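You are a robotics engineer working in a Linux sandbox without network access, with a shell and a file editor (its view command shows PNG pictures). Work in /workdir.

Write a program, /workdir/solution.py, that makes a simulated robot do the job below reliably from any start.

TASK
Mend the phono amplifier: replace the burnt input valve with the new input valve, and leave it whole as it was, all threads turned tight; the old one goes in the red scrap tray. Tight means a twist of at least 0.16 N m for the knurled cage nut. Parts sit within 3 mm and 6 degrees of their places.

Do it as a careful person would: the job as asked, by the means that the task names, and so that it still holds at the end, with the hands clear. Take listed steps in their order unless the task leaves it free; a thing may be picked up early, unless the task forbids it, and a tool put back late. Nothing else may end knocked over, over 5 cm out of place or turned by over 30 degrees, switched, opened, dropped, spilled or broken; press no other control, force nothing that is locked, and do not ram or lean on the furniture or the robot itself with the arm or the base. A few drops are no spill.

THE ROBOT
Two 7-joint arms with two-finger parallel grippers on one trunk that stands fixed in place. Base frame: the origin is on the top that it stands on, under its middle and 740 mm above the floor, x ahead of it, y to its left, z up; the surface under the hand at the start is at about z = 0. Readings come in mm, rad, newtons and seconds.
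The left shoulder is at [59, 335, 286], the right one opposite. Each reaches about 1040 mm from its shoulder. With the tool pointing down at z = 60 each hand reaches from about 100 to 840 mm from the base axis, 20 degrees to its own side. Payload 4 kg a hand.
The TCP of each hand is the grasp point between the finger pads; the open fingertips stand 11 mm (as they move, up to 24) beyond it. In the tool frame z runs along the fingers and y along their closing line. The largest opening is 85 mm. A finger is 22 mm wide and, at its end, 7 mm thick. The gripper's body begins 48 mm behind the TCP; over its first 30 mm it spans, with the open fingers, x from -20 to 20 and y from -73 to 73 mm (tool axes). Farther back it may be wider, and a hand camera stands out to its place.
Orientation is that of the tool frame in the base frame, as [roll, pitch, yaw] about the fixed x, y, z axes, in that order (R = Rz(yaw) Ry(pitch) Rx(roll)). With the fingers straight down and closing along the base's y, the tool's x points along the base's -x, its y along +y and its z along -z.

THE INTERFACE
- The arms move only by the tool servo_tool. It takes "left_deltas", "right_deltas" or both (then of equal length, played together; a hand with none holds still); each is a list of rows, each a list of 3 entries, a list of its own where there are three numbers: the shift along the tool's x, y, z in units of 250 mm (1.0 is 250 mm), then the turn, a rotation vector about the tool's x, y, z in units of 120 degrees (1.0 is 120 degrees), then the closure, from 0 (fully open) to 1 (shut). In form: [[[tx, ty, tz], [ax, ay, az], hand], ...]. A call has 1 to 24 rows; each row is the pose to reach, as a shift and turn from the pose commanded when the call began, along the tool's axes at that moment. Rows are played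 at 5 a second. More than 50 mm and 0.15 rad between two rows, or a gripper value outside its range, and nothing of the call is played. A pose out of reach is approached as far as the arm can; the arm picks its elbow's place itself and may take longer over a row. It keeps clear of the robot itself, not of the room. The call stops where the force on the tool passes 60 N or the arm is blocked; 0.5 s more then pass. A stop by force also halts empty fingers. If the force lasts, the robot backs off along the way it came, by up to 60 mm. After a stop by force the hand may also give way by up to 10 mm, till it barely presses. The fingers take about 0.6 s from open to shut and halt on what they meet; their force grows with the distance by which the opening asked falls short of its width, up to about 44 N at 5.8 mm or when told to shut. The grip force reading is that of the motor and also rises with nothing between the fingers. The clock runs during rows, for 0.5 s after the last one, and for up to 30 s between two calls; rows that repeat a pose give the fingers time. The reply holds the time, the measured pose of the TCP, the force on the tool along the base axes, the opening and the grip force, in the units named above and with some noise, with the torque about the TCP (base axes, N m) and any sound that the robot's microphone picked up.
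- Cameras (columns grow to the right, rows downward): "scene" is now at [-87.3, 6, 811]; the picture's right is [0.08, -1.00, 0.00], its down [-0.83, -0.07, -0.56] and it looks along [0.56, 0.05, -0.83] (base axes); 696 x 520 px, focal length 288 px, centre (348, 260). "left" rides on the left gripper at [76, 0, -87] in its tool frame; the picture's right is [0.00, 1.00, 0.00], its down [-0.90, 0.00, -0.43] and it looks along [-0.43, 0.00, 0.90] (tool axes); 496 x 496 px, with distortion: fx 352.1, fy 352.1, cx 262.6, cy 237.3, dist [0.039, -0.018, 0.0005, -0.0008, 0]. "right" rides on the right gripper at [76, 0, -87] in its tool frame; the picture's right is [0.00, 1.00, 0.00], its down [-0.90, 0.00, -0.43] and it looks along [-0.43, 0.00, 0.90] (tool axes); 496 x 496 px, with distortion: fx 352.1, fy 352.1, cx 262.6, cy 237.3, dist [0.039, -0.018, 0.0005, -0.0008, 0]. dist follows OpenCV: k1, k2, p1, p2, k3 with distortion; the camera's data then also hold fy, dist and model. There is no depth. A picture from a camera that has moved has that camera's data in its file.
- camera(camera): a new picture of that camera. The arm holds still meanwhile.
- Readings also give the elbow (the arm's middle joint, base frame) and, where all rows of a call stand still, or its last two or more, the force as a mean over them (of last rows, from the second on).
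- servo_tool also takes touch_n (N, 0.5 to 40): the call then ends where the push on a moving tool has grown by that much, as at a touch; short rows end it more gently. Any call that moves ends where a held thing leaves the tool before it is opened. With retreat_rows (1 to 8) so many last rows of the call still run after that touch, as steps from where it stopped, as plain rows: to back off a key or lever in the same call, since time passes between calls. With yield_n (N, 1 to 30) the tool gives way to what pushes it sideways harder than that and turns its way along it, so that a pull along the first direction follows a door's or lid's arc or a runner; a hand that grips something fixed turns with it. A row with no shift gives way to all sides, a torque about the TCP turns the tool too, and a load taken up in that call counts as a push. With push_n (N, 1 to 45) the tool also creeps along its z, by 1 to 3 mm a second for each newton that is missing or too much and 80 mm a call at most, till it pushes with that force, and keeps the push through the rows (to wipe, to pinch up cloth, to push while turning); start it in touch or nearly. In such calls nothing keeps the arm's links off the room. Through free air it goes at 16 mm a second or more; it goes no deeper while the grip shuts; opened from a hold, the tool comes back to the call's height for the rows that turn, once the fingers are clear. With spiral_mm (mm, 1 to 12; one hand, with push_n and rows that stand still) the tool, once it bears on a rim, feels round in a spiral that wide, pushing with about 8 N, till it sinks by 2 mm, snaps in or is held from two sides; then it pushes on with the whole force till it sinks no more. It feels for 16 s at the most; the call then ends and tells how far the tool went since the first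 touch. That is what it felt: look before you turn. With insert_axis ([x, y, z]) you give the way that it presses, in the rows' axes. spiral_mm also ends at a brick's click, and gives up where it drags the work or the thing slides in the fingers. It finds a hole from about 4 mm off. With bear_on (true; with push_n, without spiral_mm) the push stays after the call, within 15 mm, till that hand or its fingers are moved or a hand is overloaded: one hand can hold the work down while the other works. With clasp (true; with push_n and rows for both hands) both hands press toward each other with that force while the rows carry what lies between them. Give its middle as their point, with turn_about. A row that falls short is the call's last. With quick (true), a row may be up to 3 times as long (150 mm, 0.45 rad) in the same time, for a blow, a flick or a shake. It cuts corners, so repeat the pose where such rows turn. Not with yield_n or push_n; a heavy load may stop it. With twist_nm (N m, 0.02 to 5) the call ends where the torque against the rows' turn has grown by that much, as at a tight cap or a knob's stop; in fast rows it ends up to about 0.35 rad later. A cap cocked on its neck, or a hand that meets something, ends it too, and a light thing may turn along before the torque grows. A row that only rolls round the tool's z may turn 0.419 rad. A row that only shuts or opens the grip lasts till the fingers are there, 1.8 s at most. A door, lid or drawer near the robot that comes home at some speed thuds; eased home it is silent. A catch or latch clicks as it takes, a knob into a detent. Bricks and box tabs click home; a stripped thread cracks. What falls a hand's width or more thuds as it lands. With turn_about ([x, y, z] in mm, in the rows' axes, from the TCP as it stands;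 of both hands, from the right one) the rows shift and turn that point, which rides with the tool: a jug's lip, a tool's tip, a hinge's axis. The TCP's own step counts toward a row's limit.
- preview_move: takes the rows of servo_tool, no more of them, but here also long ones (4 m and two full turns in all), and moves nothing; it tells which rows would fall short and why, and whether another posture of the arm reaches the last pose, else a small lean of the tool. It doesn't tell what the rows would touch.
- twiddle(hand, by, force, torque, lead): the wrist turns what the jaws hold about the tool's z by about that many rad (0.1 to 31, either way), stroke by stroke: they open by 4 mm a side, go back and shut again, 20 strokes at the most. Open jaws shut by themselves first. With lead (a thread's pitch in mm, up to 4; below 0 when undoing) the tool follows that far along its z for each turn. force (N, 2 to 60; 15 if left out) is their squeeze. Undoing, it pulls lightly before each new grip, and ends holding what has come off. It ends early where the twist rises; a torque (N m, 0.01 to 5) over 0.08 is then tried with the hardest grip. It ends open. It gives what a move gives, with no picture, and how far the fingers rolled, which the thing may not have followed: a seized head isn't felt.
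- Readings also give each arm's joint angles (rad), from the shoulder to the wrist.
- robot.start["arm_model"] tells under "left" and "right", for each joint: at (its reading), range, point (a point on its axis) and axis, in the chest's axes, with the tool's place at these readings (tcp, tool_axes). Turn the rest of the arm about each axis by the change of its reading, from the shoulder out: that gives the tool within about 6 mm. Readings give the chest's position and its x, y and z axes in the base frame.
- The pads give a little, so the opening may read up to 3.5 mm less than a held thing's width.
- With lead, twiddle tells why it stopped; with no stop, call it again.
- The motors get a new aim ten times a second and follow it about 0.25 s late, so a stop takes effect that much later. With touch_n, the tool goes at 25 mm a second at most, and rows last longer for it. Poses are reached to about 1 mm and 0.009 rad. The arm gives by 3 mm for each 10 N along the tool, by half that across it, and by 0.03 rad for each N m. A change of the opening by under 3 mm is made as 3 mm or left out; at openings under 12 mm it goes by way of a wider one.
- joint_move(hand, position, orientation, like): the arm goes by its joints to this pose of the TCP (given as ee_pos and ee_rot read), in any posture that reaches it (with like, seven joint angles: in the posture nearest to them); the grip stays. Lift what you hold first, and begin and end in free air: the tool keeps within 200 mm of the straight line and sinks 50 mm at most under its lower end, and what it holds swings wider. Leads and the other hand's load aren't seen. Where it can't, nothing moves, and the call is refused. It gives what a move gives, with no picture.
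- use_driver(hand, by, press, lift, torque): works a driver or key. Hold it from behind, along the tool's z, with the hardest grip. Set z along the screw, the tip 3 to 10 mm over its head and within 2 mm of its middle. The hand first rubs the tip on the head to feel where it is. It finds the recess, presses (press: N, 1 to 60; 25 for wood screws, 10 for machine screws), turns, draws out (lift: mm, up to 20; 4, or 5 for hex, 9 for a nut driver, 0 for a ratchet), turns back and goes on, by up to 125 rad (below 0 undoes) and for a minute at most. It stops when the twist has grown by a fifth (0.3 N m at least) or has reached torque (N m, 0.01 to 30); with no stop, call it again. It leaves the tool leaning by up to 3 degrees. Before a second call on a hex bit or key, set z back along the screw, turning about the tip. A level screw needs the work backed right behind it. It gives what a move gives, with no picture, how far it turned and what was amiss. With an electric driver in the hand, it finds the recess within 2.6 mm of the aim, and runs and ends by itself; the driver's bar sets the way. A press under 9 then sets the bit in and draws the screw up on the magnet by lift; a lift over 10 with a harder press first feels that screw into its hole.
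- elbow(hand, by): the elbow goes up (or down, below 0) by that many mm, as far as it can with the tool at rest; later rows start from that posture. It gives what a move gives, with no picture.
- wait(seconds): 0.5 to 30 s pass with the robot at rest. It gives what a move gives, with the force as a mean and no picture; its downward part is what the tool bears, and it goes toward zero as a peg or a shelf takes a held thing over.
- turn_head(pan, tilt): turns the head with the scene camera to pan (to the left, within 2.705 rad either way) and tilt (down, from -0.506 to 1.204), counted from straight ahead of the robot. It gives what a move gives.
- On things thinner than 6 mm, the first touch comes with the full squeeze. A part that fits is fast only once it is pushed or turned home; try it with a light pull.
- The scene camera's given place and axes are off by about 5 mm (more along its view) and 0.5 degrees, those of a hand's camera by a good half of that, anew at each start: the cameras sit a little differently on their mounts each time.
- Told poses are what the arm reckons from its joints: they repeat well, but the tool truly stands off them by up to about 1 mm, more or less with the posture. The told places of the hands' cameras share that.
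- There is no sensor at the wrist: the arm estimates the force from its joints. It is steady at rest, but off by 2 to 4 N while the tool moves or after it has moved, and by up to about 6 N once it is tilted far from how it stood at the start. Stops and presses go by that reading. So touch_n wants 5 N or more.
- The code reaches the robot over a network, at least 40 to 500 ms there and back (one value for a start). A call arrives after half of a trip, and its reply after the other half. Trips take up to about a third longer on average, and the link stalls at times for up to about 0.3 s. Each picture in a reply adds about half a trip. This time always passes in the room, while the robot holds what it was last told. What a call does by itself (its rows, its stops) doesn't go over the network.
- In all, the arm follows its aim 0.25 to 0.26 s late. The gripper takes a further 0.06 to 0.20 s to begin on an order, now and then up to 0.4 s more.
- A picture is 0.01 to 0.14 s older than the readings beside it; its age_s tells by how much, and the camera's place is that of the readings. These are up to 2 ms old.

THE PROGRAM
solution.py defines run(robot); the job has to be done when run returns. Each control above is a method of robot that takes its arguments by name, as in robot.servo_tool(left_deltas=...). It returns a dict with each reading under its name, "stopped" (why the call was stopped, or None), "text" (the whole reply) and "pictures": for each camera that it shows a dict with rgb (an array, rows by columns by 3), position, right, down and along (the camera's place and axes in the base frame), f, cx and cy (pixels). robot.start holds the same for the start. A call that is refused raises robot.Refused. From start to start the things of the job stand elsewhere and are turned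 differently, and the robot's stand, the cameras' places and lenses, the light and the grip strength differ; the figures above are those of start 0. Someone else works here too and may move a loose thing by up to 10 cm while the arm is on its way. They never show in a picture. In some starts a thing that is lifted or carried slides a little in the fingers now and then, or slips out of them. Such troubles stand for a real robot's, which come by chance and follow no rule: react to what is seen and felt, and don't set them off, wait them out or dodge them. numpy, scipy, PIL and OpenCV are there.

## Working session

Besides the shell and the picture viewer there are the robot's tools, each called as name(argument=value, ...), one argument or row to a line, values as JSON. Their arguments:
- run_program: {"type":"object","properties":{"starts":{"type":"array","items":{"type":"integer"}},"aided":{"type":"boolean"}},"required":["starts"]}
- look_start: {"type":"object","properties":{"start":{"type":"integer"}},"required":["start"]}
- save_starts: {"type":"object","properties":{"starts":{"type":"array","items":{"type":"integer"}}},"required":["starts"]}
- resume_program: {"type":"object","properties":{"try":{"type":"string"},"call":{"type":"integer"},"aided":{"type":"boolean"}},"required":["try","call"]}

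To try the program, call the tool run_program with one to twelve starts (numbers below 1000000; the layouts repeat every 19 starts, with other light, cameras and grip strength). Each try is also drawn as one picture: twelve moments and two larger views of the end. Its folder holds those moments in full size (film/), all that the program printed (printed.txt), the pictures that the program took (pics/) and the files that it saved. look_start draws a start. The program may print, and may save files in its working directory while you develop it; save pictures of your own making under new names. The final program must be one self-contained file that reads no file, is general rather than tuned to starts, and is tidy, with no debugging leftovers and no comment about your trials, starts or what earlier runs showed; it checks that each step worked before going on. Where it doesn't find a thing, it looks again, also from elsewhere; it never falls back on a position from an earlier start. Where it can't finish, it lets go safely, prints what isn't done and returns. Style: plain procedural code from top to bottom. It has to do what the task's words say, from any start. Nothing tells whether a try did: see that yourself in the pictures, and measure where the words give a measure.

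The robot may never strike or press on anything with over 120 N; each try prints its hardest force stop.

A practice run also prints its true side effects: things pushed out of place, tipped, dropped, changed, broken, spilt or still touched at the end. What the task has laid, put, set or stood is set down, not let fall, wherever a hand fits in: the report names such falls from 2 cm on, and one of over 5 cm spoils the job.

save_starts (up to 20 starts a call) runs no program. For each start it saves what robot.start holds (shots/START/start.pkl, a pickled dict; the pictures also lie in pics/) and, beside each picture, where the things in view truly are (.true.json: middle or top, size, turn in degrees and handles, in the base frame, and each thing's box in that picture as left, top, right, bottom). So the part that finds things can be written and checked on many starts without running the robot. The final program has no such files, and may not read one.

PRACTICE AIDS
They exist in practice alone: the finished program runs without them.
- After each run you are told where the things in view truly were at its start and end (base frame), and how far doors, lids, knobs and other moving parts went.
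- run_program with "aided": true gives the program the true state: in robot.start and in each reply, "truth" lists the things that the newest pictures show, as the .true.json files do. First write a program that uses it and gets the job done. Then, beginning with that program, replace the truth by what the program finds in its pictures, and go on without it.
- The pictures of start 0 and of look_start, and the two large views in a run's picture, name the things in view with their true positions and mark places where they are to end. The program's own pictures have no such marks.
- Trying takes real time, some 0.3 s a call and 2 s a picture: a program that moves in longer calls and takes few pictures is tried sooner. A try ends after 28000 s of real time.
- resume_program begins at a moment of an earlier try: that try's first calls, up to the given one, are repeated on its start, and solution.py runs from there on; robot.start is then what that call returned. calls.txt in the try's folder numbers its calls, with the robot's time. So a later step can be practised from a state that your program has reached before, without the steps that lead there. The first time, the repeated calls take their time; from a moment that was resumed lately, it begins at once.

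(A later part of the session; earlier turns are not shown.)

```bash
cd /workdir/dev; cat p4_world.py
```

```text
HOVER = 55.0
MAP_CELL = 2.0
CLEAR = 0.5


def bodies(without=()):
    """The boxes of everything known to be on the bench."""
    return [shape for name, pose in state["poses"].items() if name not in without
            for shape in placed(pose, SHAPES[kind_of(name)])]


def obstacles(without=()):
    return bodies(without) + state["surroundings"] + TRUNK


def hand_points(width):
    width = round(width)
    if width not in state["skins"]:
        state["skins"][width] = skin(gripper_boxes(width) + CAMERA_AND_WRIST)
    return state["skins"][width]


def load_boxes(hand):
    """The boxes of the part that a hand holds, in its tool frame."""
    held = state["held"]
    return placed(inverse(held["grip"]), SHAPES[kind_of(held["name"])]) if held and hand == state["hand"] else []


def best_option(options, room_of):
    """Of (merit, option) pairs, the option with the most merit plus room; room counts from 0 up to 1."""
    top, chosen = -np.inf, None
    for merit, option in sorted(options, key=lambda pair: -pair[0]):
        if merit + 1 <= top:
            break
        room = room_of(option)
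        if room >= 0 and merit + min(room, 1) > top:
            top, chosen = merit + min(room, 1), option
    return chosen


def clear_way(hand, a, b):
    """The lowest row of places from over a to over b that keeps the hand and its load clear of everything."""
    points, boxes = hand_points(max(reading(hand, "width"), state["asked"][hand])), obstacles()
    if load_boxes(hand):
        points = np.vstack([points, skin(load_boxes(hand))])
    direct, ways = [a] + between(a, b, 30), []
    for height in [0, *np.arange(max(a[2], b[2]), 440, 20)]:
        way = [np.array([*p[:2], max(p[2], within_reach(hand, pose_at(p), height)), *p[3:]]) for p in direct]
        ways.append((min(clearance(apply(pose_at(p), points), boxes) for p in way), way))
        if ways[-1][0] > 30:
            break
    enough = min(30 if len(direct) > 4 else 15, max(room for room, _ in ways) - 2)
    return next(way for room, way in ways if room > enough)


def travel(hand, goal):
    """Goes to a pose: up, across in short swings of the joints, and down."""
    if abs(reading(hand, "joint angles")[2]) > 0.8:
        high = at_height(tool(hand), within_reach(hand, tool(hand), max(tool(hand)[2, 3], 330)))
        move(hand, high, 30)
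        swing(hand, high)
    a, b = ends_of(hand, goal)
    way = clear_way(hand, a, b)
    count = int(max(np.linalg.norm((b - a)[:3]) / 150, abs(b[3] - a[3]) / 1.6, np.linalg.norm((b - a)[4:]) / 0.5)) + 1
    legs = [(move, pose_at(way[0]))] * int(way[0][2] > a[2] + 1)
    legs += [(swing if len(way) > 4 else move, pose_at(way[round(i * (len(way) - 1) / count)])) for i in range(1, count + 1)]
    for go, pose in legs + [(move, goal)]:
        stopped = go(hand, pose)["stopped"]
        if load_boxes(hand):
            check_grip()
        if stopped or gap(tool(hand), pose)[0] > 6 or gap(tool(hand), pose)[1] > 0.05:
            raise Trouble(f"the {hand} hand didn't get where it was sent ({stopped})")


def rest_pose(hand):
    side = 1 if hand == "left" else -1
    return frame(290, 590 * side, 400, np.pi + 0.84 * side) @ FLIP


def retire(hand):
    if gap(tool(hand), rest_pose(hand))[0] > 30:
        travel(hand, rest_pose(hand))


def take_over(hand):
    """Makes a hand the working one and gets the other out of its way."""
    retire(HANDS[1 - HANDS.index(hand)])
    state["hand"] = hand


def look(camera):
    picture = call("camera", camera=camera)["pictures"][camera]
    if camera == "scene":
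        return make_view(camera, picture, 0)
    view = make_view(camera, picture, reading(camera, "width"))
    state["tool"][camera] = view["told"] @ inverse(CAMERA_MOUNT)
    return {**view, "load": placed(tool(camera), load_boxes(camera))}


def viewpoint(hand, target, distance, roll=0.0):
    """A reachable pose that shows a place from about that distance, near a wrist angle; None if there is none."""
    home = bearing_of(hand, frame(*target) @ FLIP) + np.pi
    options = []
    for lean in np.arange(0, 0.8, 0.1):
        for turn in (0, -0.4, 0.4, -0.8, 0.8):
            pose = frame(*target, home, lean) @ frame(yaw=roll + turn) @ frame(76 - 0.27 * distance, 0, distance - 87)
            if ease(hand, pose @ FLIP) > 0.1:
                options.append((min(ease(hand, pose @ FLIP), 0.4) - lean - abs(turn) / 2, pose @ FLIP))
    boxes = obstacles()
    return best_option(options, lambda pose: (clearance(apply(pose, hand_points(85)), boxes) - 15) / 15)


def look_from(hand, target, distance, roll=0.0):
    """A list with one view of the target, or an empty one if the hand can't get there."""
    pose = viewpoint(hand, target, distance, roll)
    if pose is None:
        return []
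    take_over(hand)
    if not state["held"]:
        state["asked"][hand] = FULL_WIDTH
    travel(hand, pose)
    return [look(hand)]


def edges_seen(view, name, pose, boxes):
    edges = outline(name, apply(inverse(pose), camera_pose(view)[:3, 3]))
    return edges[visible(view, apply(pose, edges[:, :3]), boxes, 6.0)]


def measure(views, name, guess, leeway=4.0, height_leeway=0.3):
    """A thing's pose near a guess, and the share of its edges that were found."""
    kind = kind_of(name)
    boxes = bodies(() if kind in ("amp", "socket") else (name,))
    pivot = frame(*guess[:3, 3])

    def moved(values):
        return pivot @ frame(*values) @ inverse(pivot) @ guess

    items = [(view, edges_seen(view, name, guess, boxes), lambda p, view=view: inverse(camera_pose(view)) @ moved(p))
             for view in views]
    if sum(len(edges) for _, edges, _ in items) < 25:
        return guess, 0.0
    turn_leeway = 1e-6 if kind in ROUND + ("socket",) and not is_lying(guess) else leeway / 80
    reaches = [r for r in (14, 10, 6, 4) if r <= 2.5 * max(leeway, height_leeway)] + [3, 2, 1.5, 1.5]
    values, quality = fit(items, (leeway, leeway, height_leeway, turn_leeway), reaches)
    return moved(values), quality


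def place_amp(pose):
    state["poses"]["amp"] = at_height(pose, 0)
    for name in state["seated"]:
        state["poses"][name] = seat(name)


def seat(name):
    return state["poses"]["amp"] @ SEATS[name]


def track_amp(views, leeway=3.0):
    pose, quality = measure(views, "amp", state["poses"]["amp"], leeway)
    if quality > 0.55:
        place_amp(pose)
    return quality > 0.55


def note_board_tint(views):
    tints = [flatten(view, at_height(state["board"], BOARD_TOP), BOARD_HALF, 5, bodies()) for view in views]
    state["board tint"][views[0]["camera"]] = np.median(np.vstack([tint[shown] for tint, shown in tints]), axis=0)


def place_board(pose):
    """Notes the board, turned so that its y axis points to the robot's side, where tall things may stand."""
    state["board"] = at_height(pose, 0) @ frame(yaw=np.pi * (pose[:2, 1] @ pose[:2, 3] > 0))
    state["surroundings"] = placed(state["board"], SURROUNDINGS)


def find_on_board(views, name, cell, least):
    """Searches the whole board for the amplifier or the tray."""
    yaws = np.radians(np.arange(0, 360 if name == "amp" else 180, 3))
    score, pose = search(views, PATTERNS[name], state["board"], (420, 240), cell, yaws)[0]
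    if score < least:
        raise Trouble(f"the {name} isn't to be seen")
    return pose


def overview(pan, tilt):
    """Finds the board, the tray and the amplifier roughly with the head's camera."""
    for hand in HANDS:
        retire(hand)
    call("turn_head", pan=pan, tilt=tilt)
    view, region = look("scene"), frame(450)
    tint, shown = flatten(view, at_height(region, BOARD_TOP), (300, 300), 5)
    state["board tint"]["scene"] = np.median(tint[shown], axis=0)
    score, board = search([view], PATTERNS["board"], region, (450, 600), 5, np.radians(np.arange(0, 180, 1.5)))[0]
    if score < 0.12:
        raise Trouble("the work board isn't to be seen")
    place_board(board)
    note_board_tint([view])
    state["poses"]["tray"] = find_on_board([view], "tray", 4, 0.4)
    place_amp(find_on_board([view], "amp", 4, 0.4))


def calibrate(hand):
    """Works out how a hand's camera truly sits, from views of the closed amplifier from several sides."""
    centre = apply(state["poses"]["amp"], (0, 15, 110))
    views = look_from(hand, centre, 290)
    if not views:
        return
    note_board_tint(views)
    place_amp(find_on_board(views, "amp", 3, 0.4))
    for stop in (None, (-60, -1.9), (-75, 0.0), (75, 0.0), (60, 1.9)):
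        views += look_from(hand, apply(state["poses"]["amp"], (stop[0], 10, 120)), 200, stop[1]) if stop else []
        for reaches in ((16, 12, 8, 5, 3), (3, 2, 1.5, 1.5)):
            amp, mount, items = state["poses"]["amp"], state["mount"][hand], []
            for view in views:
                for name in ("amp", "cage", "first nut", "second nut"):
                    def pose_of(p, view=view, name=name):
                        play_on_studs = frame(p[9], p[10]) if name == "cage" else EYE
                        return (inverse(view["told"] @ mount @ frame(*p[:6])) @ amp @ frame(p[6], p[7], 0, p[8])
                                @ SEATS.get(name, EYE) @ play_on_studs)
                    items.append((view, edges_seen(view, name, state["poses"][name], bodies()), pose_of))
            values, quality = fit(items, (3, 3, 4, 0.005, 0.005, 0.005, 8, 8, 0.06, 0.5, 0.5), reaches)
            state["mount"][hand] = mount @ frame(*values[:6])
            place_amp(amp @ frame(values[6], values[7], 0, values[8]))
    if quality < 0.6:
        state["mount"][hand] = EYE
        raise Trouble(f"the {hand} camera's views of the amplifier don't agree")
    if len(views) > 2:
        state["hands"].append(hand)


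def hands_by_preference():
    if state["held"]:
        return [state["hand"]]
    return sorted(state["hands"], key=lambda hand: hand != state["hand"])


def view_of(target, distance, roll=0.0):
    for hand in hands_by_preference():
        views = look_from(hand, target, distance, roll)
        if views:
            return views
    return []


def survey(roll=0.0):
    """Looks the whole board over from above and notes what stands where; returns the views."""
    targets = [apply(state["board"], (u, -25, BOARD_TOP)) for u in (-260, -85, 85, 260)]
    if np.linalg.norm(targets[0] - tool(state["hand"])[:3, 3]) > np.linalg.norm(targets[-1] - tool(state["hand"])[:3, 3]):
        targets.reverse()
    views = [view for target in targets for view in view_of(target, 380, roll)]
    if not views:
        raise Trouble("no hand can look at the board")
    if not track_amp(views):
        place_amp(find_on_board(views, "amp", 3, 0.4))
        if not track_amp(views, 8.0):
            raise Trouble("the amplifier's outline isn't clear")
    score, tray = search(views, PATTERNS["tray"], state["board"], (420, 240), 3, np.radians(np.arange(0, 180, 3)))[0]
    if score > 0.7:
        state["poses"]["tray"] = at_height(measure(views, "tray", tray)[0], 0)
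    place_board(measure(views, "board", measure(views, "board", state["board"], 15.0)[0])[0])
    if "bare" not in state:
        blocks = search(views, PATTERNS["block"], state["board"], BOARD_HALF, 1.5, [0.0], bodies(), 8)
        state["poses"].update({f"{i} block": pose for i, (score, pose) in enumerate(blocks) if score > 0.55})
    bare = False
    for view in views:
        tint, shown = flatten(view, at_height(state["board"], BOARD_TOP), BOARD_HALF, MAP_CELL, bodies())
        bare = bare | (shown & (sum(shade(view, tint, colour) for colour in ("grey", "green", "red")) < 0.45))
    state["bare"] = ndimage.distance_transform_edt(np.pad(bare[1:-1, 1:-1], 1)) * MAP_CELL
    return views


def ground_under(point):
    """The height of the surface at a place."""
    for pose, half, height in ((state["poses"]["tray"], (62, 42), TRAY_FLOOR),
                               (state["poses"]["amp"] @ frame(y=28), (105, 75), CHASSIS_TOP),
                               (state["board"], np.add(BOARD_HALF, 4), BOARD_TOP)):
        if np.all(np.abs(apply(inverse(pose), point[:3])[:2]) < half):
            return height
    return 0.0


def grounds_near(point, reach):
    return {ground_under(point[:3] + [dx, dy, 0]) for dx in (-reach, 0, reach) for dy in (-reach, 0, reach)}


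def dome_lead(view, middle):
    """Above 0 if a lying valve's dome points along x: there the glass is busy, and the pins make stripes."""
    tint, _ = flatten(view, middle, (27, 7), 0.5)
    along, across = (np.clip(np.abs(cv2.Sobel(tint[..., 2], -1, dx, 1 - dx)) / 0.6, 0, 1) for dx in (1, 0))
    busy, striped = shade(view, tint, "grey") + along + across, across - along
    return (busy[:, ::-1] - busy)[:, 14:24].mean() + (striped - striped[:, ::-1])[:, :10].mean()


def match_lying(views, name, centre, reach, known=None):
    """The pose of a round part that lies near a place, most likely the same way round as known; None if there is none."""
    kind, boxes, matches = kind_of(name), bodies((name,)), []
    for ground in grounds_near(centre, reach):
        layers = lying_pattern(name, ground)
        _, rough = search(views, layers, frame(*centre[:2]), (reach + 38, reach + 38), 1.0,
                          np.radians(np.arange(0, 360, 5)), boxes)[0]
        for turn in (0, np.pi):
            score, pose = search(views, layers, rough @ frame(yaw=turn), (44, 24), 0.5,
                                 np.radians(np.arange(-6, 7, 1.5)), boxes)[0]
            pose = at_height(pose, layers[0][0])
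            if layers[0][2] is LYING_VALVE:
                # The glass seems shifted along its axis, the more so the flatter it is seen.
                eyes = np.array([apply(inverse(pose), camera_pose(view)[:3, 3]) for view in views])
                pose = pose @ frame(6.6 * np.mean(eyes[:, 0] / eyes[:, 2]) - 1.3)
            merit = score - np.mean([dome_lead(view, pose) for view in views])
            pose = at_height(pose, ground) @ laid(kind)
            merit += 0.0 if known is None else 0.3 * known[:3, 2] @ pose[:3, 2]
            if score > 0.55 and ground_under(apply(pose, (0, 0, -HEIGHT[kind] / 2))) == ground:
                matches.append((merit, pose))
    merit, pose = max(matches, key=lambda match: match[0], default=(0, None))
    return pose if merit > 0.85 or name != "new valve" else None


def match_upright(views, name, centre, heading):
    """The pose of a part that stands near a place, turned about as it was; None if there is none."""
    kind, matches = kind_of(name), []
    reach = 40 + SHAPES[kind][0][1][0]
    yaws = np.zeros(1) if kind in ROUND else np.radians(np.arange(-90, 90, 2))
    for ground in grounds_near(centre, 20):
        _, pose = search(views, top_pattern(kind, ground), frame(*centre[:2], 0, heading), (reach, reach), 1.5, yaws,
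                         bodies((name,)))[0]
        pose, _ = measure(views, name, at_height(pose, ground) @ upright(kind), 5.0)
        matches.append(measure(views, name, pose, 2.0))
    pose, quality = max(matches, key=lambda match: match[1])
    return pose if quality > CLEAR else None


def match_seated(views, name):
    """The pose of a part that sits on its seat, perhaps too high; None if it doesn't."""
    pose, quality = max((measure(views, name, raised(seat(name), height), 0.6, 2.0) for height in (0, 3, 6)),
                        key=lambda match: match[1] - 0.02 * abs(match[0] - seat(name))[2, 3])
    return pose if quality > CLEAR else None


def find_part(name):
    """Searches the bench for a part that isn't where it was, from other sides too if need be."""
    kind, last = kind_of(name), state["lost"][name]
    heading = 0.0 if last is None or is_lying(last) else unframe(last)[3]
    was_on_amp = last is not None and np.linalg.norm((last - seat(name))[:2, 3]) < 40
    yaws = np.radians(np.arange(0, 180, 6))
    for roll in (0.0, 1.2, -1.2):
        views, places = survey(roll), []
        if was_on_amp and match_seated(view_of(seat(name)[:3, 3], 170, roll), name) is not None:
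            state["seated"].add(name)
            return seat(name)
        for ground in (BOARD_TOP, CHASSIS_TOP):
            patterns = [(top_pattern(kind, ground), yaws[:1] if kind in ROUND else yaws)] * (last is not None)
            for layers, turns in patterns + [(lying_pattern(name, ground), yaws)] * (kind in ("valve", "shield")):
                places += [(score - 0.2 * (ground == CHASSIS_TOP), at_height(pose, layers[0][0])[:3, 3]) for score, pose in
                           search(views, layers, state["board"], (430, 230), 2, turns, bodies(), 4)
                           if score > 0.25 and (ground_under(pose[:3, 3]) == CHASSIS_TOP) == (ground == CHASSIS_TOP)]
        tried = []
        for _, place in sorted(places, key=lambda pair: -pair[0]):
            if len(tried) < 3 and all(np.linalg.norm((place - other)[:2]) > 25 for other in tried):
                tried.append(place)
                views = view_of(place, 210, roll - 0.9) + view_of(place, 210, roll + 0.9)
                pose = match_upright(views, name, place, heading) if views and last is not None else None
                if pose is None and views and kind in ("valve", "shield"):
                    pose = match_lying(views, name, place, 25)
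                if pose is not None:
                    return pose
    raise Trouble(f"the {name} isn't to be seen")


def find_lost():
    for name in list(state["lost"]):
        state["poses"][name] = find_part(name)
        del state["lost"][name]


def lose(name, pose, reason):
    """Notes that a part has to be searched for, and where it was last."""
    state["lost"][name] = pose
    state["seated"].discard(name)
    state["poses"].pop(name, None)
    state["spots"].pop(name, None)
    raise Trouble(f"the {name} {reason}")


def spot_part(views, name, reach=10.0):
    """Checks and refines a part's pose in views from close by."""
    known = state["poses"][name]
    if is_lying(known):
        pose = match_lying(views, name, apply(known, (0, 0, -HEIGHT[kind_of(name)] / 2)), reach, known)
    elif name in state["seated"] and track_amp(views):
        pose = match_seated(views, name)
    else:
        pose, quality = measure(views, name, known)
        pose = pose if quality > CLEAR - 0.1 else None
    if pose is None:
        lose(name, known, "isn't where it was")
    state["poses"][name] = pose


def is_holding(hand, name):
    return abs(reading(hand, "width") - WIDTH[kind_of(name)]) < 3.5 and reading(hand, "gripper_force") > 8


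def held_pose():
    return tool(state["hand"]) @ inverse(state["held"]["grip"])


def check_grip():
    name, pose = state["held"]["name"], held_pose()
    if not is_holding(state["hand"], name):
        state["held"] = None
        lose(name, pose, "has left the fingers")


def check_load():
    """Measures how the held part sits in the fingers; returns the view."""
    hand, held = state["hand"], state["held"]
    view, kind, pads = look(hand), kind_of(held["name"]), frame(z=15)
    check_grip()
    to_camera, fits = inverse(camera_pose(view)) @ tool(hand) @ pads, [(CLEAR, held["grip"])]
    for slide in [EYE] + [frame(x, 0, z, pitch=tip) for x in (-5, 0, 5) for z in (0, 6) for tip in (-0.15, 0, 0.15)]:
        part = slide @ inverse(pads) @ inverse(held["grip"])
        values, quality = fit([(view, edges_seen({**view, "load": []}, held["name"], tool(hand) @ pads @ part, []),
                                lambda p: to_camera @ frame(*p) @ part)],
                              (2, 0.3, 2, 1e-6 if kind in ROUND else 0.01, 0.04, 0.004), (8, 6, 4, 3, 2, 1.5, 1.5))
        fits.append((quality - 0.1 * (slide is not EYE), inverse(pads @ frame(*values) @ part)))
        if slide is EYE and quality > 0.65:
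            break
    held["grip"] = max(fits, key=lambda match: match[0])[1]
    return view


def reach_merit(hand, pose):
    return min(ease(hand, pose), ease(hand, pose @ frame(z=-HOVER)))


def room_at(pose, width, boxes):
    """The least room round the hand on the last stretch to a pose."""
    return min(clearance(apply(pose @ frame(z=-back), hand_points(width)), boxes) for back in (0, 25, HOVER))


def opening_for(name, pose, others):
    """The widest useful opening that leaves room round the fingers at a pose, and that room."""
    options = []
    for extra in (16, 10, 6):
        width = WIDTH[kind_of(name)] + extra
        options.append((width, room_at(pose, width, others)))
        if options[-1][1] > 3:
            break
    return max(options, key=lambda option: option[1] + option[0] / 10)


def in_sight(name, pose):
    """Whether the hand's camera has a free view of a part's top from this tool pose."""
    top = raised(state["poses"][name], 5)[None, :3, 3]
    return not hidden(top, (pose @ CAMERA_MOUNT)[:3, 3], bodies((name,)), 2.0)[0]


def choose_grip(name, grips, onward=lambda hand, grip: 1.0, least_room=-3.0):
    """The hand and grip that suit a part's place best, and its next place by the onward merit; None if none does."""
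    pose, others, options = state["poses"][name], obstacles((name,)), []
    for hand in state["hands"]:
        for grip in grips:
            merit = reach_merit(hand, pose @ grip)
            merit = min(merit, onward(hand, grip)) if merit > 0 else merit
            if merit > 0:
                sight = 0.5 * in_sight(name, pose @ grip) + in_sight(name, pose @ grip @ frame(z=-HOVER))
                options.append((merit + sight + 0.4 * (hand == state["hand"]), (hand, grip)))
    return best_option(options, lambda option: (opening_for(name, pose @ option[1], others)[1] - least_room) / 12)


def choose_spot(name, hand, grip, rest, fetches):
    """A bare place on the board for a part, from which one of the (hand, grip) pairs can fetch it again.

    Returns the part's pose there, or None; rest is its pose over the ground."""
    if (rest @ grip)[2, 2] > -0.45:
        return None
    kind = kind_of(name)
    body = skin(placed(rest, SHAPES[kind]))
    saved = [shape for other, spot in state["spots"].items() if other != name for shape in spot["body"]]
    fetching = [shape for other, spot in state["spots"].items() if other != name for shape in spot["hand"]]
    present, things = obstacles((name,)), bodies((name,)) + saved
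    column = np.vstack([body * [1, 1, 0] + [0, 0, height] for height in (8, HEIGHT["cage"], 110)])
    grid = np.array([(u, v) for u in range(-340, 341, 20) for v in range(-140, 141, 14)], float)
    options = []
    for yaw in np.arange(0, 2 * np.pi, np.pi / (6 if kind in ROUND and not is_lying(rest) else 12)):
        cells = np.round((grid[:, None] + apply(frame(yaw=yaw), body)[:, :2] + BOARD_HALF) / MAP_CELL).astype(int)
        margins = state["bare"][np.clip(cells[..., 1], 0, state["bare"].shape[0] - 1),
                                np.clip(cells[..., 0], 0, state["bare"].shape[1] - 1)].min(axis=1)
        for (u, v), margin in zip(grid[margins > 8], margins[margins > 8]):
            pose = state["board"] @ frame(u, v, BOARD_TOP, yaw) @ rest
            merit = reach_merit(hand, pose @ grip)
            if merit > 0.05 and all(gap(pose, other)[0] > 40 for other in state["shunned"]):
                next_hand, next_grip = max(fetches, key=lambda fetch: ease(fetch[0], pose @ fetch[1]))
                merit = min(merit, reach_merit(next_hand, pose @ next_grip), 0.8)
                if merit > 0.05:
                    options.append((merit + min(margin, 30) / 60 - gap(pose, seat(name))[0] / 500,
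                                    (pose, pose @ next_grip)))

    def room_of(option):
        level = option[0] @ inverse(rest)
        room = min(clearance(apply(level, column), things), clearance(apply(level, body), things + fetching)) - 8
        for T, boxes in ((option[0] @ grip, present), (option[1], present + saved)):
            if room >= 0:
                room = min(room, room_at(T, WIDTH[kind] + 16, boxes) - 6)
        return room / 5

    choice = best_option(options, room_of)
    if choice is None:
        return None
    state["spots"][name] = {"body": placed(choice[0], SHAPES[kind]),
                            "hand": placed(choice[1], gripper_boxes(WIDTH[kind] + 16) + CAMERA_AND_WRIST)}
    return choice[0]


def set_places_aside():
    """Keeps room on the board for the large parts before the small ones are put down."""
    for name in ("cage", "bar", "shield"):
        if name in state["seated"] and name not in state["spots"]:
            choice = choose_grip(name, top_grips(name)[::12 if name == "shield" else 1], least_room=-50)
            if choice:
                choose_spot(name, *choice, upright(name), [choice])
```

```bash
cd /workdir/dev; cat p5_job.py; cat hooks.py res.py lg.sh tr.py pic.py off.py ed.py
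```

```text
def descend(hand, goal, beyond=0.0):
    """Goes down to a pose, slowly at the end, until it touches; returns how far above the pose it ended."""
    a, b = ends_of(hand, goal)
    over, near, under = (b + [0, 0, dz, 0, 0, 0] for dz in (a[2] - b[2], min(9.0, a[2] - b[2]), -beyond))
    follow(hand, between(a, over, 5) + between(over, near, 20) + between(near, under, 1.6), touch_n=6)
    return tool(hand)[2, 3] - goal[2, 3]


def grasp(name, hand, grip):
    """Takes hold of a part where it is seen to be; returns the grip that came of it."""
    take_over(hand)
    state["asked"][hand], _ = opening_for(name, state["poses"][name] @ grip, obstacles((name,)))
    planned = state["poses"][name]
    travel(hand, planned @ grip @ frame(z=-HOVER))
    spot_part([look(hand)], name)
    pose = state["poses"][name]
    if gap(pose, planned)[0] > 12 or gap(pose, planned)[1] > 0.3:
        raise Trouble(f"the {name} has moved")
    goal = pose @ grip
    a, over = ends_of(hand, goal @ frame(z=10 - HOVER))
    follow(hand, between(a, over, 20) + between(over, np.append(goal[:3, 3], over[3:]), 20), touch_n=9)
    if in_sight(name, tool(hand)):
        spot_part([look(hand)], name)
    in_hand = inverse(tool(hand)) @ (pose if is_lying(pose) else state["poses"][name])
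    if gap(tool(hand), goal)[0] > 4 or gap(state["poses"][name], pose)[0] > (12 if is_lying(pose) else 5):
        raise Trouble(f"the fingers didn't get round the {name}")
    set_jaws(hand, 0)
    if not is_holding(hand, name):
        lose(name, state["poses"][name], "isn't between the fingers")
    return inverse(frame(in_hand[0, 3], 0, in_hand[2, 3]) @ frame(*-inverse(grip)[:3, 3]) @ inverse(grip))


def stroke(hand, turn, **options):
    """Grips the nut, turns it (anticlockwise above 0), lets go and turns back, following the thread."""
    count = int(abs(turn) / 0.41) + 1
    rolls = [frame(yaw=-turn * i / count) for i in range(count + 1)]
    shut, opened = WIDTH["nut"] - 6.5, WIDTH["nut"] + 9
    steps = rolls + [rolls[-1]] + rolls[-2::-1] + [frame(z=-turn * PITCH / (2 * np.pi))]
    return play(hand, steps, [shut] * (count + 1) + [opened] * (count + 2), **options)


def nut_grip(name, hand, roll):
    """The grip on a seated nut that leaves the wrist at this angle."""
    heading = bearing_of(hand, seat(name) @ FLIP) + np.pi + roll
    return frame(z=GRIP_HEIGHT["nut"], yaw=heading - unframe(seat(name))[3]) @ FLIP


def amp_hand(name):
    """The hand that reaches a part's seat best."""
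    return max(state["hands"], key=lambda hand: 0.3 * (hand == state["hand"]) + max(
        reach_merit(hand, seat(name) @ grip) for grip in top_grips(kind_of(name))))


def unscrew(name, hand):
    """Turns the gripped nut until it comes off its thread."""
    while state["turns"][name] > 2.9 * STROKE:
        state["turns"][name] -= STROKE
        if stroke(hand, STROKE)["stopped"]:
            raise Trouble(f"the {name} doesn't turn")
    state["turns"][name] = 0.0
    for _ in range(4):
        if "come off" in call("twiddle", hand=hand, by=-20, lead=-PITCH, force=30)["text"]:
            state["asked"][hand] = 0
            return
    raise Trouble(f"the {name} doesn't come off")


def pick(name, choice):
    """Takes a part up with the chosen hand and grip, the first bit slowly."""
    if choice is None:
        raise Trouble(f"no hand can get at the {name}")
    hand, grip = choice[0], grasp(name, *choice)
    if name in state["seated"] and kind_of(name) == "nut":
        unscrew(name, hand)
    a, b = ends_of(hand, raised(tool(hand), 15 if name in state["seated"] else 5))
    state["held"] = {"name": name, "grip": grip}
    state["seated"].discard(name)
    state["poses"].pop(name)
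    state["spots"].pop(name, None)
    follow(hand, between(a, b, 2.5) + between(b, b + [0, 0, 20, 0, 0, 0], 10))
    check_load()


def pick_from_above(name, onward=lambda hand, grip: 1.0):
    if name in state["seated"] and kind_of(name) == "nut":
        pick(name, (amp_hand(name), nut_grip(name, amp_hand(name), -STROKE / 2)))
    else:
        pick(name, choose_grip(name, top_grips(kind_of(name)), onward))


def straight_grips(kind):
    """Grips on a lying part that leave the camera a steep view of it."""
    return [side_grip(kind, heading, lean) for heading in (np.pi, 0) for lean in (0, 0.3, 0.55)]


def slanted_grips(kind):
    """Grips on a lying part, from its top end, that still lean little enough when it stands."""
    return [side_grip(kind, np.pi, lean) for lean in (0.8, 0.9)]


def release(pose):
    """Lets go of the held part, notes where it is left and backs the hand off."""
    hand, name = state["hand"], state["held"]["name"]
    set_jaws(hand, opening_for(name, tool(hand), obstacles())[0])
    state["held"], state["poses"][name] = None, pose
    move(hand, tool(hand) @ frame(z=-HOVER), 15)


def set_down(pose, leeway=4.0):
    """Carries the held part to a pose on a level surface and leaves it there."""
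    hand, held = state["hand"], state["held"]
    travel(hand, raised(pose @ held["grip"], 25))
    view = check_load()
    if ground_under(pose[:3, 3]) == TRAY_FLOOR and measure([view], "tray", state["poses"]["tray"])[1] < 0.4:
        raise Trouble("the tray isn't where it was")
    short = descend(hand, pose @ held["grip"], 8)
    check_grip()
    if short > leeway:
        state["shunned"].append(pose)
        raise Trouble(f"the {held['name']} didn't come down on its place")
    shift(hand, (0, 0, 1.0))
    release(pose)


def put_aside():
    """Stands the held part on the board, or lays it where it can be taken at a slant if it is held too flat."""
    hand, name, grip = state["hand"], state["held"]["name"], state["held"]["grip"]
    kind, pose = kind_of(name), None
    if grip[2, 2] < -0.45:
        set_places_aside()
        fetches = [(amp_hand(name), other) for other in top_grips(kind)[::6]] if kind == "valve" else [(hand, grip)]
        pose = choose_spot(name, hand, grip, upright(kind), fetches)
    for next_grip in (slanted_grips(kind)[0], straight_grips(kind)[0]):
        if pose is None and kind in ("valve", "shield"):
            pose = choose_spot(name, hand, grip, laid(kind), [(other, next_grip) for other in state["hands"]])
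    if pose is None:
        raise Trouble(f"there is no room for the {name}")
    set_down(pose)
    spot_part([look(hand)], name)


def stand_up(name):
    """Sees to it that a loose part stands on the board, ready to be taken from above."""
    for _ in range(5):
        if state["held"]:
            put_aside()
        if not is_lying(state["poses"][name]):
            return
        kind = kind_of(name)
        pick(name, choose_grip(name, slanted_grips(kind), least_room=3)
             or choose_grip(name, straight_grips(kind), lambda _, grip: max(-grip[2, 0], 0.3) - abs(grip[2, 2]) / 2))
    raise Trouble(f"the {name} can't be stood up")


def remove(name):
    if name in state["seated"] or (not state["held"] and ground_under(state["poses"][name][:3, 3]) == CHASSIS_TOP):
        stand_up(name)
        pick_from_above(name)
    stand_up(name)


def in_tray(name):
    return name in state["poses"] and ground_under(apply(state["poses"][name], (0, 0, -26))) == TRAY_FLOOR


def scrap(name):
    """Lays a valve in the tray, leaning as far as the grip allows so that it settles on its side."""
    if in_tray(name):
        return
    if not state["held"]:
        pick(name, choose_grip(name, (straight_grips if is_lying(state["poses"][name]) else top_grips)("valve")))
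    hand, grip, options = state["hand"], state["held"]["grip"], []
    for yaw in np.arange(0, 2 * np.pi, np.pi / 12):
        for lean, height in ((np.pi / 2, 10.3), (0.75, 4.1), (0.55, 3.1)):
            for spin in np.arctan2(grip[0, 1], grip[1, 1]) + np.array([0, np.pi]):
                level = at_height(state["poses"]["tray"], TRAY_FLOOR) @ frame(yaw=yaw)
                pose = level @ frame(-26, 0, height, pitch=lean) @ frame(z=HEIGHT["valve"], yaw=spin)
                if (pose @ grip)[2, 2] < -0.6 and reach_merit(hand, pose @ grip) > 0:
                    options.append((reach_merit(hand, pose @ grip) + lean + 0.2 * abs(np.cos(yaw)), (pose, level)))
    choice = best_option(options, lambda o: (clearance(apply(o[0] @ grip, hand_points(36)), obstacles()) - 3) / 8)
    if choice is None:
        raise Trouble("the tray is out of reach")
    set_down(choice[0], 9.0)
    state["poses"][name] = choice[1] @ frame(yaw=np.pi) @ laid("valve")
    spot_part(view_of(at_height(choice[1], TRAY_FLOOR)[:3, 3], 190), name, 40.0)
    if not in_tray(name):
        raise Trouble(f"the {name} isn't in the tray")


def seatings(name, hand, grip):
    """(merit, turn) for the ways in which a part so held goes on its seat; best is the way it sat."""
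    kind = kind_of(name)
    headings = [place_of(nut_grip(name, hand, STROKE / 2))[3]] if kind == "nut" else [0, np.pi]
    turns = [wrap(heading - place_of(grip)[3]) for heading in headings]
    turns = [turn if kind in ROUND else np.pi * round(turn / np.pi) for turn in turns]
    return [(reach_merit(hand, seat(name) @ frame(yaw=turn) @ grip)
             * (1 if abs(turn) < 0.1 or kind in ("nut", "valve") else 0.05), turn) for turn in turns]


def line_up(name, heights):
    """Brings the held part over its seat, looking at both from each height; returns the tool's pose for the seat."""
    hand, held = state["hand"], state["held"]
    turn = frame(yaw=max(seatings(name, hand, held["grip"]))[1])
    travel(hand, raised(seat(name) @ turn @ held["grip"], heights[0]))
    for height in heights:
        if height != heights[0] and descend(hand, raised(seat(name) @ turn @ held["grip"], height)) > 3:
            raise Trouble(f"the {name} met something on the way to its seat")
        view = check_load()
        if not track_amp([view], 1.5) and height == heights[0]:
            raise Trouble("the amplifier isn't where it was")
        if kind_of(name) == "valve" and height == heights[0]:
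            pose, quality = measure([view], "socket", state["poses"]["amp"], 1.5)
            if quality < CLEAR:
                raise Trouble("the socket isn't free")
            place_amp(pose)
    return seat(name) @ turn @ held["grip"]


def push_until_snap(hand, home, forces):
    """Pushes straight down, harder each time, toward the height at which the work would be home."""
    for force in forces:
        if not state["snapped"]:
            a, b = ends_of(hand, at_height(tool(hand), home - 0.3 * force - 2))
            push = force - max(reading(hand, "force")[2] - 3, 0)
            follow(hand, between(a, b, 1.2), touch_n=float(np.clip(push, 8, 40)))


def plug_in(name, goal):
    """Pushes the held valve into its socket, trying a little to each side if its pins bear on the rim."""
    hand = state["hand"]
    for x, y in ((0, 0), (-1.5, 0), (1.5, 0), (0, -1.2), (0, 1.2)):
        if x or y:
            move(hand, at_height(tool(hand), goal[2, 3] + 12), 5)
            descend(hand, goal @ frame(x, y))
        push_until_snap(hand, goal[2, 3], (20, 32, 44)[:2 + (state["attempt"] > 0)])
        if state["snapped"]:
            return
    raise Trouble(f"the {name} doesn't snap in")


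def press_down(name):
    """Presses a part home with the fingertips, as it would slide between the pads."""
    hand, top = state["hand"], tool(state["hand"]).copy()
    top[:3, 3] = seat(name)[:3, 3] - tip_reach(10) * top[:3, 2]
    set_jaws(hand, 10)
    descend(hand, top, 3)
    for force in (20, 32, 45):
        if not state["snapped"]:
            play(hand, [EYE] * 7, push_n=force)
    move(hand, raised(top, 40), 10)
    set_jaws(hand, WIDTH[kind_of(name)] + 16)


def screw_on(name):
    """Starts the held nut on its stud, runs it down and turns it tight."""
    hand = state["hand"]
    stroke(hand, -STROKE, push_n=6)
    state["held"], state["turns"][name] = None, STROKE
    state["seated"].add(name)
    track_amp([look(hand)], 1.5)
    move(hand, raised(seat(name) @ nut_grip(name, hand, STROKE / 2), (THREAD - STROKE) * PITCH / (2 * np.pi)))
    while state["turns"][name] < THREAD - 2 * STROKE:
        if stroke(hand, -STROKE, twist_nm=0.3)["stopped"]:
            break
        state["turns"][name] += STROKE
    for _ in range(5):
        text = call("twiddle", hand=hand, by=20, lead=PITCH, force=15, torque=0.24)["text"]
        if "rose to the torque" in text:
            state["asked"][hand] = WIDTH["nut"] + 12
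            move(hand, raised(tool(hand), HOVER), 15)
            return
    raise Trouble(f"the {name} doesn't get tight")


def refit(name):
    kind = kind_of(name)
    if state["held"] and state["held"]["grip"][2, 2] > -0.9 or not state["held"]:
        stand_up(name)
        pick_from_above(name, lambda hand, grip: max(seatings(name, hand, grip))[0])
    hand = state["hand"]
    goal = line_up(name, APPROACH[kind])
    state["snapped"] = False
    short = descend(hand, goal, 3)
    for width in (2.5, 4):
        if short > FIRST_TOUCH[kind]:
            play(hand, [EYE] * 2, push_n=8, spiral_mm=width)
            short = tool(hand)[2, 3] - goal[2, 3]
    check_grip()
    if short > FIRST_TOUCH[kind] + 2:
        raise Trouble(f"the {name} doesn't go down on its seat")
    if kind == "valve":
        plug_in(name, goal)
    if kind == "nut":
        screw_on(name)
    else:
        state["seated"].add(name)
        release(seat(name))
    if kind == "shield" and not state["snapped"]:
        press_down(name)
        if not state["snapped"]:
            raise Trouble(f"the {name} doesn't snap on")
    spot_part([look(hand)], name)
    if state["poses"][name][2, 3] - seat(name)[2, 3] > (0.9 if kind in ("cage", "bar") and state["attempt"] < 2 else 2.5):
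        raise Trouble(f"the {name} sits too high")


def get_bearings():
    """Finds the board, the amplifier and the tray, and sets both hands' cameras by the amplifier."""
    overview(*((0.0, 1.0), (0.3, 0.9), (-0.3, 0.9), (0.0, 0.8))[state["attempt"] % 4])
    distance = {hand: gap(frame(*SHOULDER[hand]), state["poses"]["tray"])[0] for hand in HANDS}
    for hand in sorted(HANDS, key=lambda hand: -abs(distance[hand] - 520)):
        if hand not in state["hands"]:
            calibrate(hand)
    if not state["hands"]:
        raise Trouble("no hand can get at the amplifier")


def recover():
    """Gets the working hand clear and has a fresh look at the bench."""
    hand = state["hand"]
    if not state["held"]:
        set_jaws(hand, min(max(reading(hand, "width") + 10 * (reading(hand, "gripper_force") > 8), 15), FULL_WIDTH))
    if tool(hand)[2, 3] < 200:
        shift(hand, (0, 0, 40), 8)
    if state["held"]:
        check_load()
    if not state["lost"]:
        survey()


def let_go():
    """Leaves whatever is still held on the bench and takes both hands out of the way."""
    for action in (put_aside, lambda: set_down(at_height(held_pose(), 40), np.inf)):
        if state["held"]:
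            try:
                action()
            except (Trouble, state["robot"].Refused) as trouble:
                print(trouble)
    for hand in HANDS:
        try:
            retire(hand)
        except (Trouble, state["robot"].Refused) as trouble:
            print(trouble)


def run(robot):
    state.clear()
    state.update({"robot": robot, "reading": {}, "tool": {}, "asked": {hand: FULL_WIDTH for hand in HANDS},
                  "mount": {camera: EYE for camera in HANDS + ("scene",)}, "board tint": {}, "skins": {},
                  "hands": [], "hand": "left", "held": None, "snapped": False, "attempt": 0,
                  "surroundings": [box(EYE, (-900, 1200), (-900, 900), (0, 300))],
                  "poses": {}, "spots": {}, "shunned": [], "lost": {"new valve": None},
                  "seated": set(SEATS) - {"new valve"}, "turns": {"first nut": THREAD, "second nut": THREAD}})
    note_readings(robot.start)
    covers = ["first nut", "second nut", "cage", "bar", "shield"]
    steps = ([("find", None, "amplifier"), ("stand up", stand_up, "new valve")]
             + [("take off", remove, name) for name in covers] + [("scrap", scrap, "burnt valve")]
             + [("fit", refit, name) for name in ["new valve"] + covers[::-1]])
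    while steps and state["attempt"] < 6:
        _, action, name = steps[0]
        try:
            if action is None:
                get_bearings()
            else:
                if state["attempt"]:
                    recover()
                find_lost()
                action(name)
            steps, state["attempt"] = steps[1:], 0
        except (Trouble, robot.Refused) as trouble:
            print(f"Trying again: {trouble}")
            state["attempt"] += 1
    let_go()
    print("Not done: " + ", ".join(f"{verb} the {name}" for verb, _, name in steps) if steps else "The job is done.")


# ---------------- development hooks ----------------
import pickle, time, traceback, copy, sys
_LOG=open('log.txt','w'); _N={'call':0,'depth':0,'q':[],'truth':{}}
def _r(v,n=1): return np.round(np.asarray(v,float),n).tolist()
def _P(T):
    u=unframe(T); return '%s%s'%(_r(u[:3]),_r(np.degrees(u[3:])))
def _f(v):
    if isinstance(v,np.ndarray): return (_P(v@FLIP)+'^' if v[2,2]<-0.2 else _P(v)) if v.shape==(4,4) else str(_r(v,3 if v.size>3 else 1))
    if isinstance(v,dict): return 'view' if 'told' in v else '{}'
    if isinstance(v,(list,tuple)): return '('+','.join(_f(x) for x in v[:4])+(',..' if len(v)>4 else '')+')'
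    if isinstance(v,float): return '%.2f'%v
    return str(v)[:40]
def log(*a): print(' '*_N['depth']+' '.join(str(x) for x in a),file=_LOG,flush=True)
_call=call
def call(control,**k):
    r=_call(control,**k); _N['call']+=1
    for t in r.get('truth',[]):
        if 'centre' in t: _N['truth'].setdefault(t['name'],[])
    for n in {t['name'] for t in r.get('truth',[]) if 'centre' in t}: _N['truth'][n]=[t for t in r['truth'] if t['name']==n and 'centre' in t]
    if control=='camera':
        pickle.dump({k_:v for k_,v in state.items() if k_ not in('robot','skins','reading','bare')}|{'width':{h:reading(h,'width') for h in HANDS},'truth':r.get('truth'),'camera':k['camera']},open('st%04d.pkl'%_N['call'],'wb'))
        log('#%d'%_N['call'],'camera',k['camera'])
    else:
        h=k.get('hand') or ('left' if 'left_deltas' in k else 'right')
        ex=[l[:230] for l in r['text'].split('\n') if l and not l.startswith(('left_','right_','clock','chest','head pan')) and 'joints allow' not in l]
        log('#%d'%_N['call'],'t%.0f'%r['clock'],control[:5],h[0],len(k.get(h+'_deltas',[])),{a:b for a,b in k.items() if 'deltas' not in a and a not in('hand','position','orientation','like')} or '',_P(tool(h)@FLIP),'F',r[h+'_force'],'Tz',r[h+'_wrist_torque'][2],'w',r[h+'_width'],'g',r[h+'_gripper_force'],'q',_r(r[h+'_joint angles'][2::2]),'el%.0f'%np.degrees(np.arcsin(min(1,(r[h+'_elbow'][2]-286)/421))),ex or '')
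    return r
def _wrap(name,pre=True):
    f=globals()[name]
    def g(*a,**k):
        if pre: log('>',name,*[_f(x) for x in a]); _N['depth']+=1
        t=time.process_time()
        if name=='check_load': _N['q']=[]
        try: r=f(*a,**k)
        except Trouble as e:
            if not hasattr(e,'seen'): log('!! Trouble',e); e.seen=1
            raise
        finally:
            if pre: _N['depth']-=1
        dt=time.process_time()-t
        if not pre: log('=',name,*[_f(x) for x in a if isinstance(x,str)],_f(r),'cpu%.1f'%dt if dt>1 else '')
        elif r is not None and name!='check_load' and name!='survey': log('<',name,_f(r))
        if name=='check_load' and state['held']: log('  in hand',_P(inverse(state['held']['grip']@FLIP)),'q%.2f n%d'%(max(_N['q']),len(_N['q'])))
        if name=='fit': _N['q'].append(r[1])
        return r
    globals()[name]=g
for _n in 'overview calibrate survey find_part spot_part check_load grasp pick release set_down stand_up unscrew remove scrap refit descend recover let_go plug_in press_down screw_on'.split():
    if _n in globals(): _wrap(_n)
for _n in 'measure search choose_grip choose_spot fit match_lying match_upright match_seated'.split(): _wrap(_n,False)
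_run=run
def run(robot):
    try: _run(robot)
    except Exception as e:
        log(traceback.format_exc()); print('EXC',repr(e)[:200])
    log('mounts',{h:_P(m) for h,m in state['mount'].items()})
def restore(robot, run, n, start):
    import pickle
    d=pickle.load(open(f'/workdir/runs/{run}/st{n:04d}.pkl','rb')); state.clear(); state.update(d)
    s=pickle.load(open(f'/workdir/shots/{start%19}/start.pkl','rb'))
    if 'arm_model' not in robot.start: robot.start['arm_model']=s['arm_model']
    state.setdefault('snapped',False); state.setdefault('attempt',0)
    state.update({'robot':robot,'reading':{},'skins':{}}); note_readings(robot.start); call('wait',seconds=0.5)
    state.setdefault('bare',ndimage.distance_transform_edt(np.pad(np.ones((159,359),bool),1))*2)
#!/bin/bash
# lg.sh run [from-pattern] [n]
awk -v p="${2:-.}" '$0~p{f=1} f' /workdir/runs/$1/log.txt | grep -v 'camera \|> check_load\|> spot_part\|< spot_part True\|> lift\|> release\|> descend\|^  *File\|^    [a-z~^]\|= fit\|= search' | sed -E 's/servo //; s/; the commanded pose now[^"]*//; s/stopped in row/stop/; s/\((right|left) hand\): the force on the tool changed by as much as was asked/touch/; s/-0\.0([^0-9])/0\1/g; s/, /,/g; s/\.0([],])/\1/g' | cut -c1-${W:-230} | head -${3:-150}
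import sys,glob,pickle,numpy as np
last={}
for f in sorted(glob.glob(f'/workdir/runs/{sys.argv[1]}/st*.pkl')):
    d=pickle.load(open(f,'rb')); cnt={}
    for t in d['truth'] or []:
        if 'centre' not in t: continue
        if len(sys.argv)>2 and not any(a in t['name'] for a in sys.argv[2:]): continue
        v=(t['name'],tuple(t['centre']),t.get('yaw'),t.get('tilt'))
        if v not in last: print(f[-8:-4],*v)
        last[v]=1
# usage: pic.py run cols scale call numbers... (crop optional via env CROP=x0,y0,x1,y1)
import sys,glob,os,cv2,numpy as np
run=f'/workdir/runs/{sys.argv[1]}'
def picture_of(run,n):
    st=sorted(glob.glob(run+'/st*.pkl')); ps=[p for p in sorted(glob.glob(run+'/pics/*.png')) if not os.path.basename(p).startswith('000')]
    return ps[[int(s[-8:-4]) for s in st].index(n)]
if __name__=='__main__':
    cols=int(sys.argv[2]); sc=float(sys.argv[3]); ims=[]
    for n in sys.argv[4:]:
        r=run
        if ':' in n: r,n=n.split(':'); r='/workdir/runs/'+r
        f=picture_of(r,int(n)); im=cv2.imread(f)
        if 'scene' not in f: im=im[::-1,::-1]
        if os.environ.get('CROP'):
            x0,y0,x1,y1=map(int,os.environ['CROP'].split(',')); im=im[y0:y1,x0:x1]
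        im=cv2.resize(im,None,fx=sc,fy=sc,interpolation=cv2.INTER_CUBIC if sc>1 else cv2.INTER_AREA); cv2.putText(im,n,(3,14),0,.5,(0,255,255),1); ims.append(im)
    h=max(i.shape[0] for i in ims); w=max(i.shape[1] for i in ims)
    W=np.zeros((h*((len(ims)+cols-1)//cols),w*cols,3),np.uint8)
    for k,i in enumerate(ims): W[h*(k//cols):h*(k//cols)+i.shape[0],w*(k%cols):w*(k%cols)+i.shape[1]]=i
    cv2.imwrite('/tmp/m.png',W)
import sys,glob,pickle,json,os
import numpy as np, cv2
_d=os.path.dirname(os.path.abspath(__file__))
for _p in sorted(glob.glob(_d+'/p[0-9]_*.py')): exec(compile(open(_p).read(),_p,'exec'))
state['mount']={k:np.eye(4) for k in ('scene','left','right')}
STARTS=[1,2,3,4,5,6,8,9,10,13,15,16]
def load(f,width=None):
    b=f[:-4]; rgb=cv2.imread(b+'.png')[:,:,::-1]
    if os.path.exists(b+'.pkl'):
        d=pickle.load(open(b+'.pkl','rb')); P=d['pic']; r=d['r']; cam=os.path.basename(b).split('_')[1]
    else:
        P=json.load(open(b+'.json')); P={k:(np.array(v) if isinstance(v,list) else v) for k,v in P.items()}; r={}; cam=b.split('_')[-1]
    P['rgb']=rgb
    v=make_view(cam,P,width or r.get(cam+'_width',85)); v['r']=r; v['raw']=rgb.copy(); v['name']=b
    return v
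def T_(v,name,k=0):
    L=[t for t in v['r'].get('truth',[]) if t['name']==name and 'centre' in t]
    return L[k] if len(L)>k else None
def TF(t,z=0): return frame(*t['centre'][:2],z,np.radians(t['yaw']))
def px(v,pts): return to_pixels(v,apply(inverse(camera_pose(v)),np.atleast_2d(pts)))
def draw(v,pts,sc=2,img=None,col=(0,255,255)):
    if img is None: img=cv2.resize(v['raw'][:,:,::-1],None,fx=sc,fy=sc,interpolation=cv2.INTER_CUBIC)
    for p in px(v,pts): cv2.circle(img,tuple(int(x) for x in np.round(((p+.5)*sc-.5)*16)),12,col,-1,cv2.LINE_AA,4)
    return img
def sheet(ims,cols,fn='/tmp/m.png'):
    h=max(i.shape[0] for i in ims); w=max(i.shape[1] for i in ims)
    W=np.zeros((h*((len(ims)+cols-1)//cols),w*cols,3),np.uint8)
    for k,i in enumerate(ims):
        if i.ndim==2: i=cv2.cvtColor(i,cv2.COLOR_GRAY2BGR)
        W[h*(k//cols):h*(k//cols)+i.shape[0],w*(k%cols):w*(k%cols)+i.shape[1]]=i
    cv2.imwrite(fn,W)
def u8(rgb): return np.ascontiguousarray((np.clip(rgb,0,1)*255).astype(np.uint8)[:,:,::-1])
def rr(v,n=1): return np.round(np.asarray(v,float),n).tolist()
def TS(s,name):
    for f in sorted(glob.glob(f'{_d}/../runs/010_start{s}/s*.pkl')):
        for t in pickle.load(open(f,'rb'))['r']['truth']:
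            if t['name']==name and 'centre' in t: return t
def at(run,n):
    """Restores the program's state at a picture and returns the view."""
    run=f'/workdir/runs/{run}'
    st=sorted(glob.glob(run+'/st*.pkl')); ps=[p for p in sorted(glob.glob(run+'/pics/*.png')) if not os.path.basename(p).startswith('000')]
    k=[int(s[-8:-4]) for s in st].index(n); d=pickle.load(open(st[k],'rb')); state.update(d); state.setdefault('skins',{})
    cam=d['camera']; v=load(ps[k],d['width'].get(cam,85)); v['truth']=d['truth']; v['load']=[]
    if cam!='scene':
        state['tool'][cam]=v['told']@inverse(CAMERA_MOUNT); v['load']=placed(tool(cam),load_boxes(cam))
    return v
def crop(v,centre,pts,r=55,sc=4):
    c=px(v,centre)[0].astype(int); im=draw(v,pts,sc); im=cv2.copyMakeBorder(im,*[r*sc]*4,0)
    return im[c[1]*sc:(c[1]+2*r)*sc,c[0]*sc:(c[0]+2*r)*sc][::-1,::-1].copy()
def sub(f,a,b):
    s=open(f).read(); assert s.count(a)==1,(f,a,s.count(a)); open(f,'w').write(s.replace(a,b))
def cut(f,a,b,new):
    s=open(f).read(); assert s.count(a)==1,(f,a,s.count(a)); i=s.index(a); j=s.index(b,i) if b else len(s); open(f,'w').write(s[:i]+new+s[j:])
```

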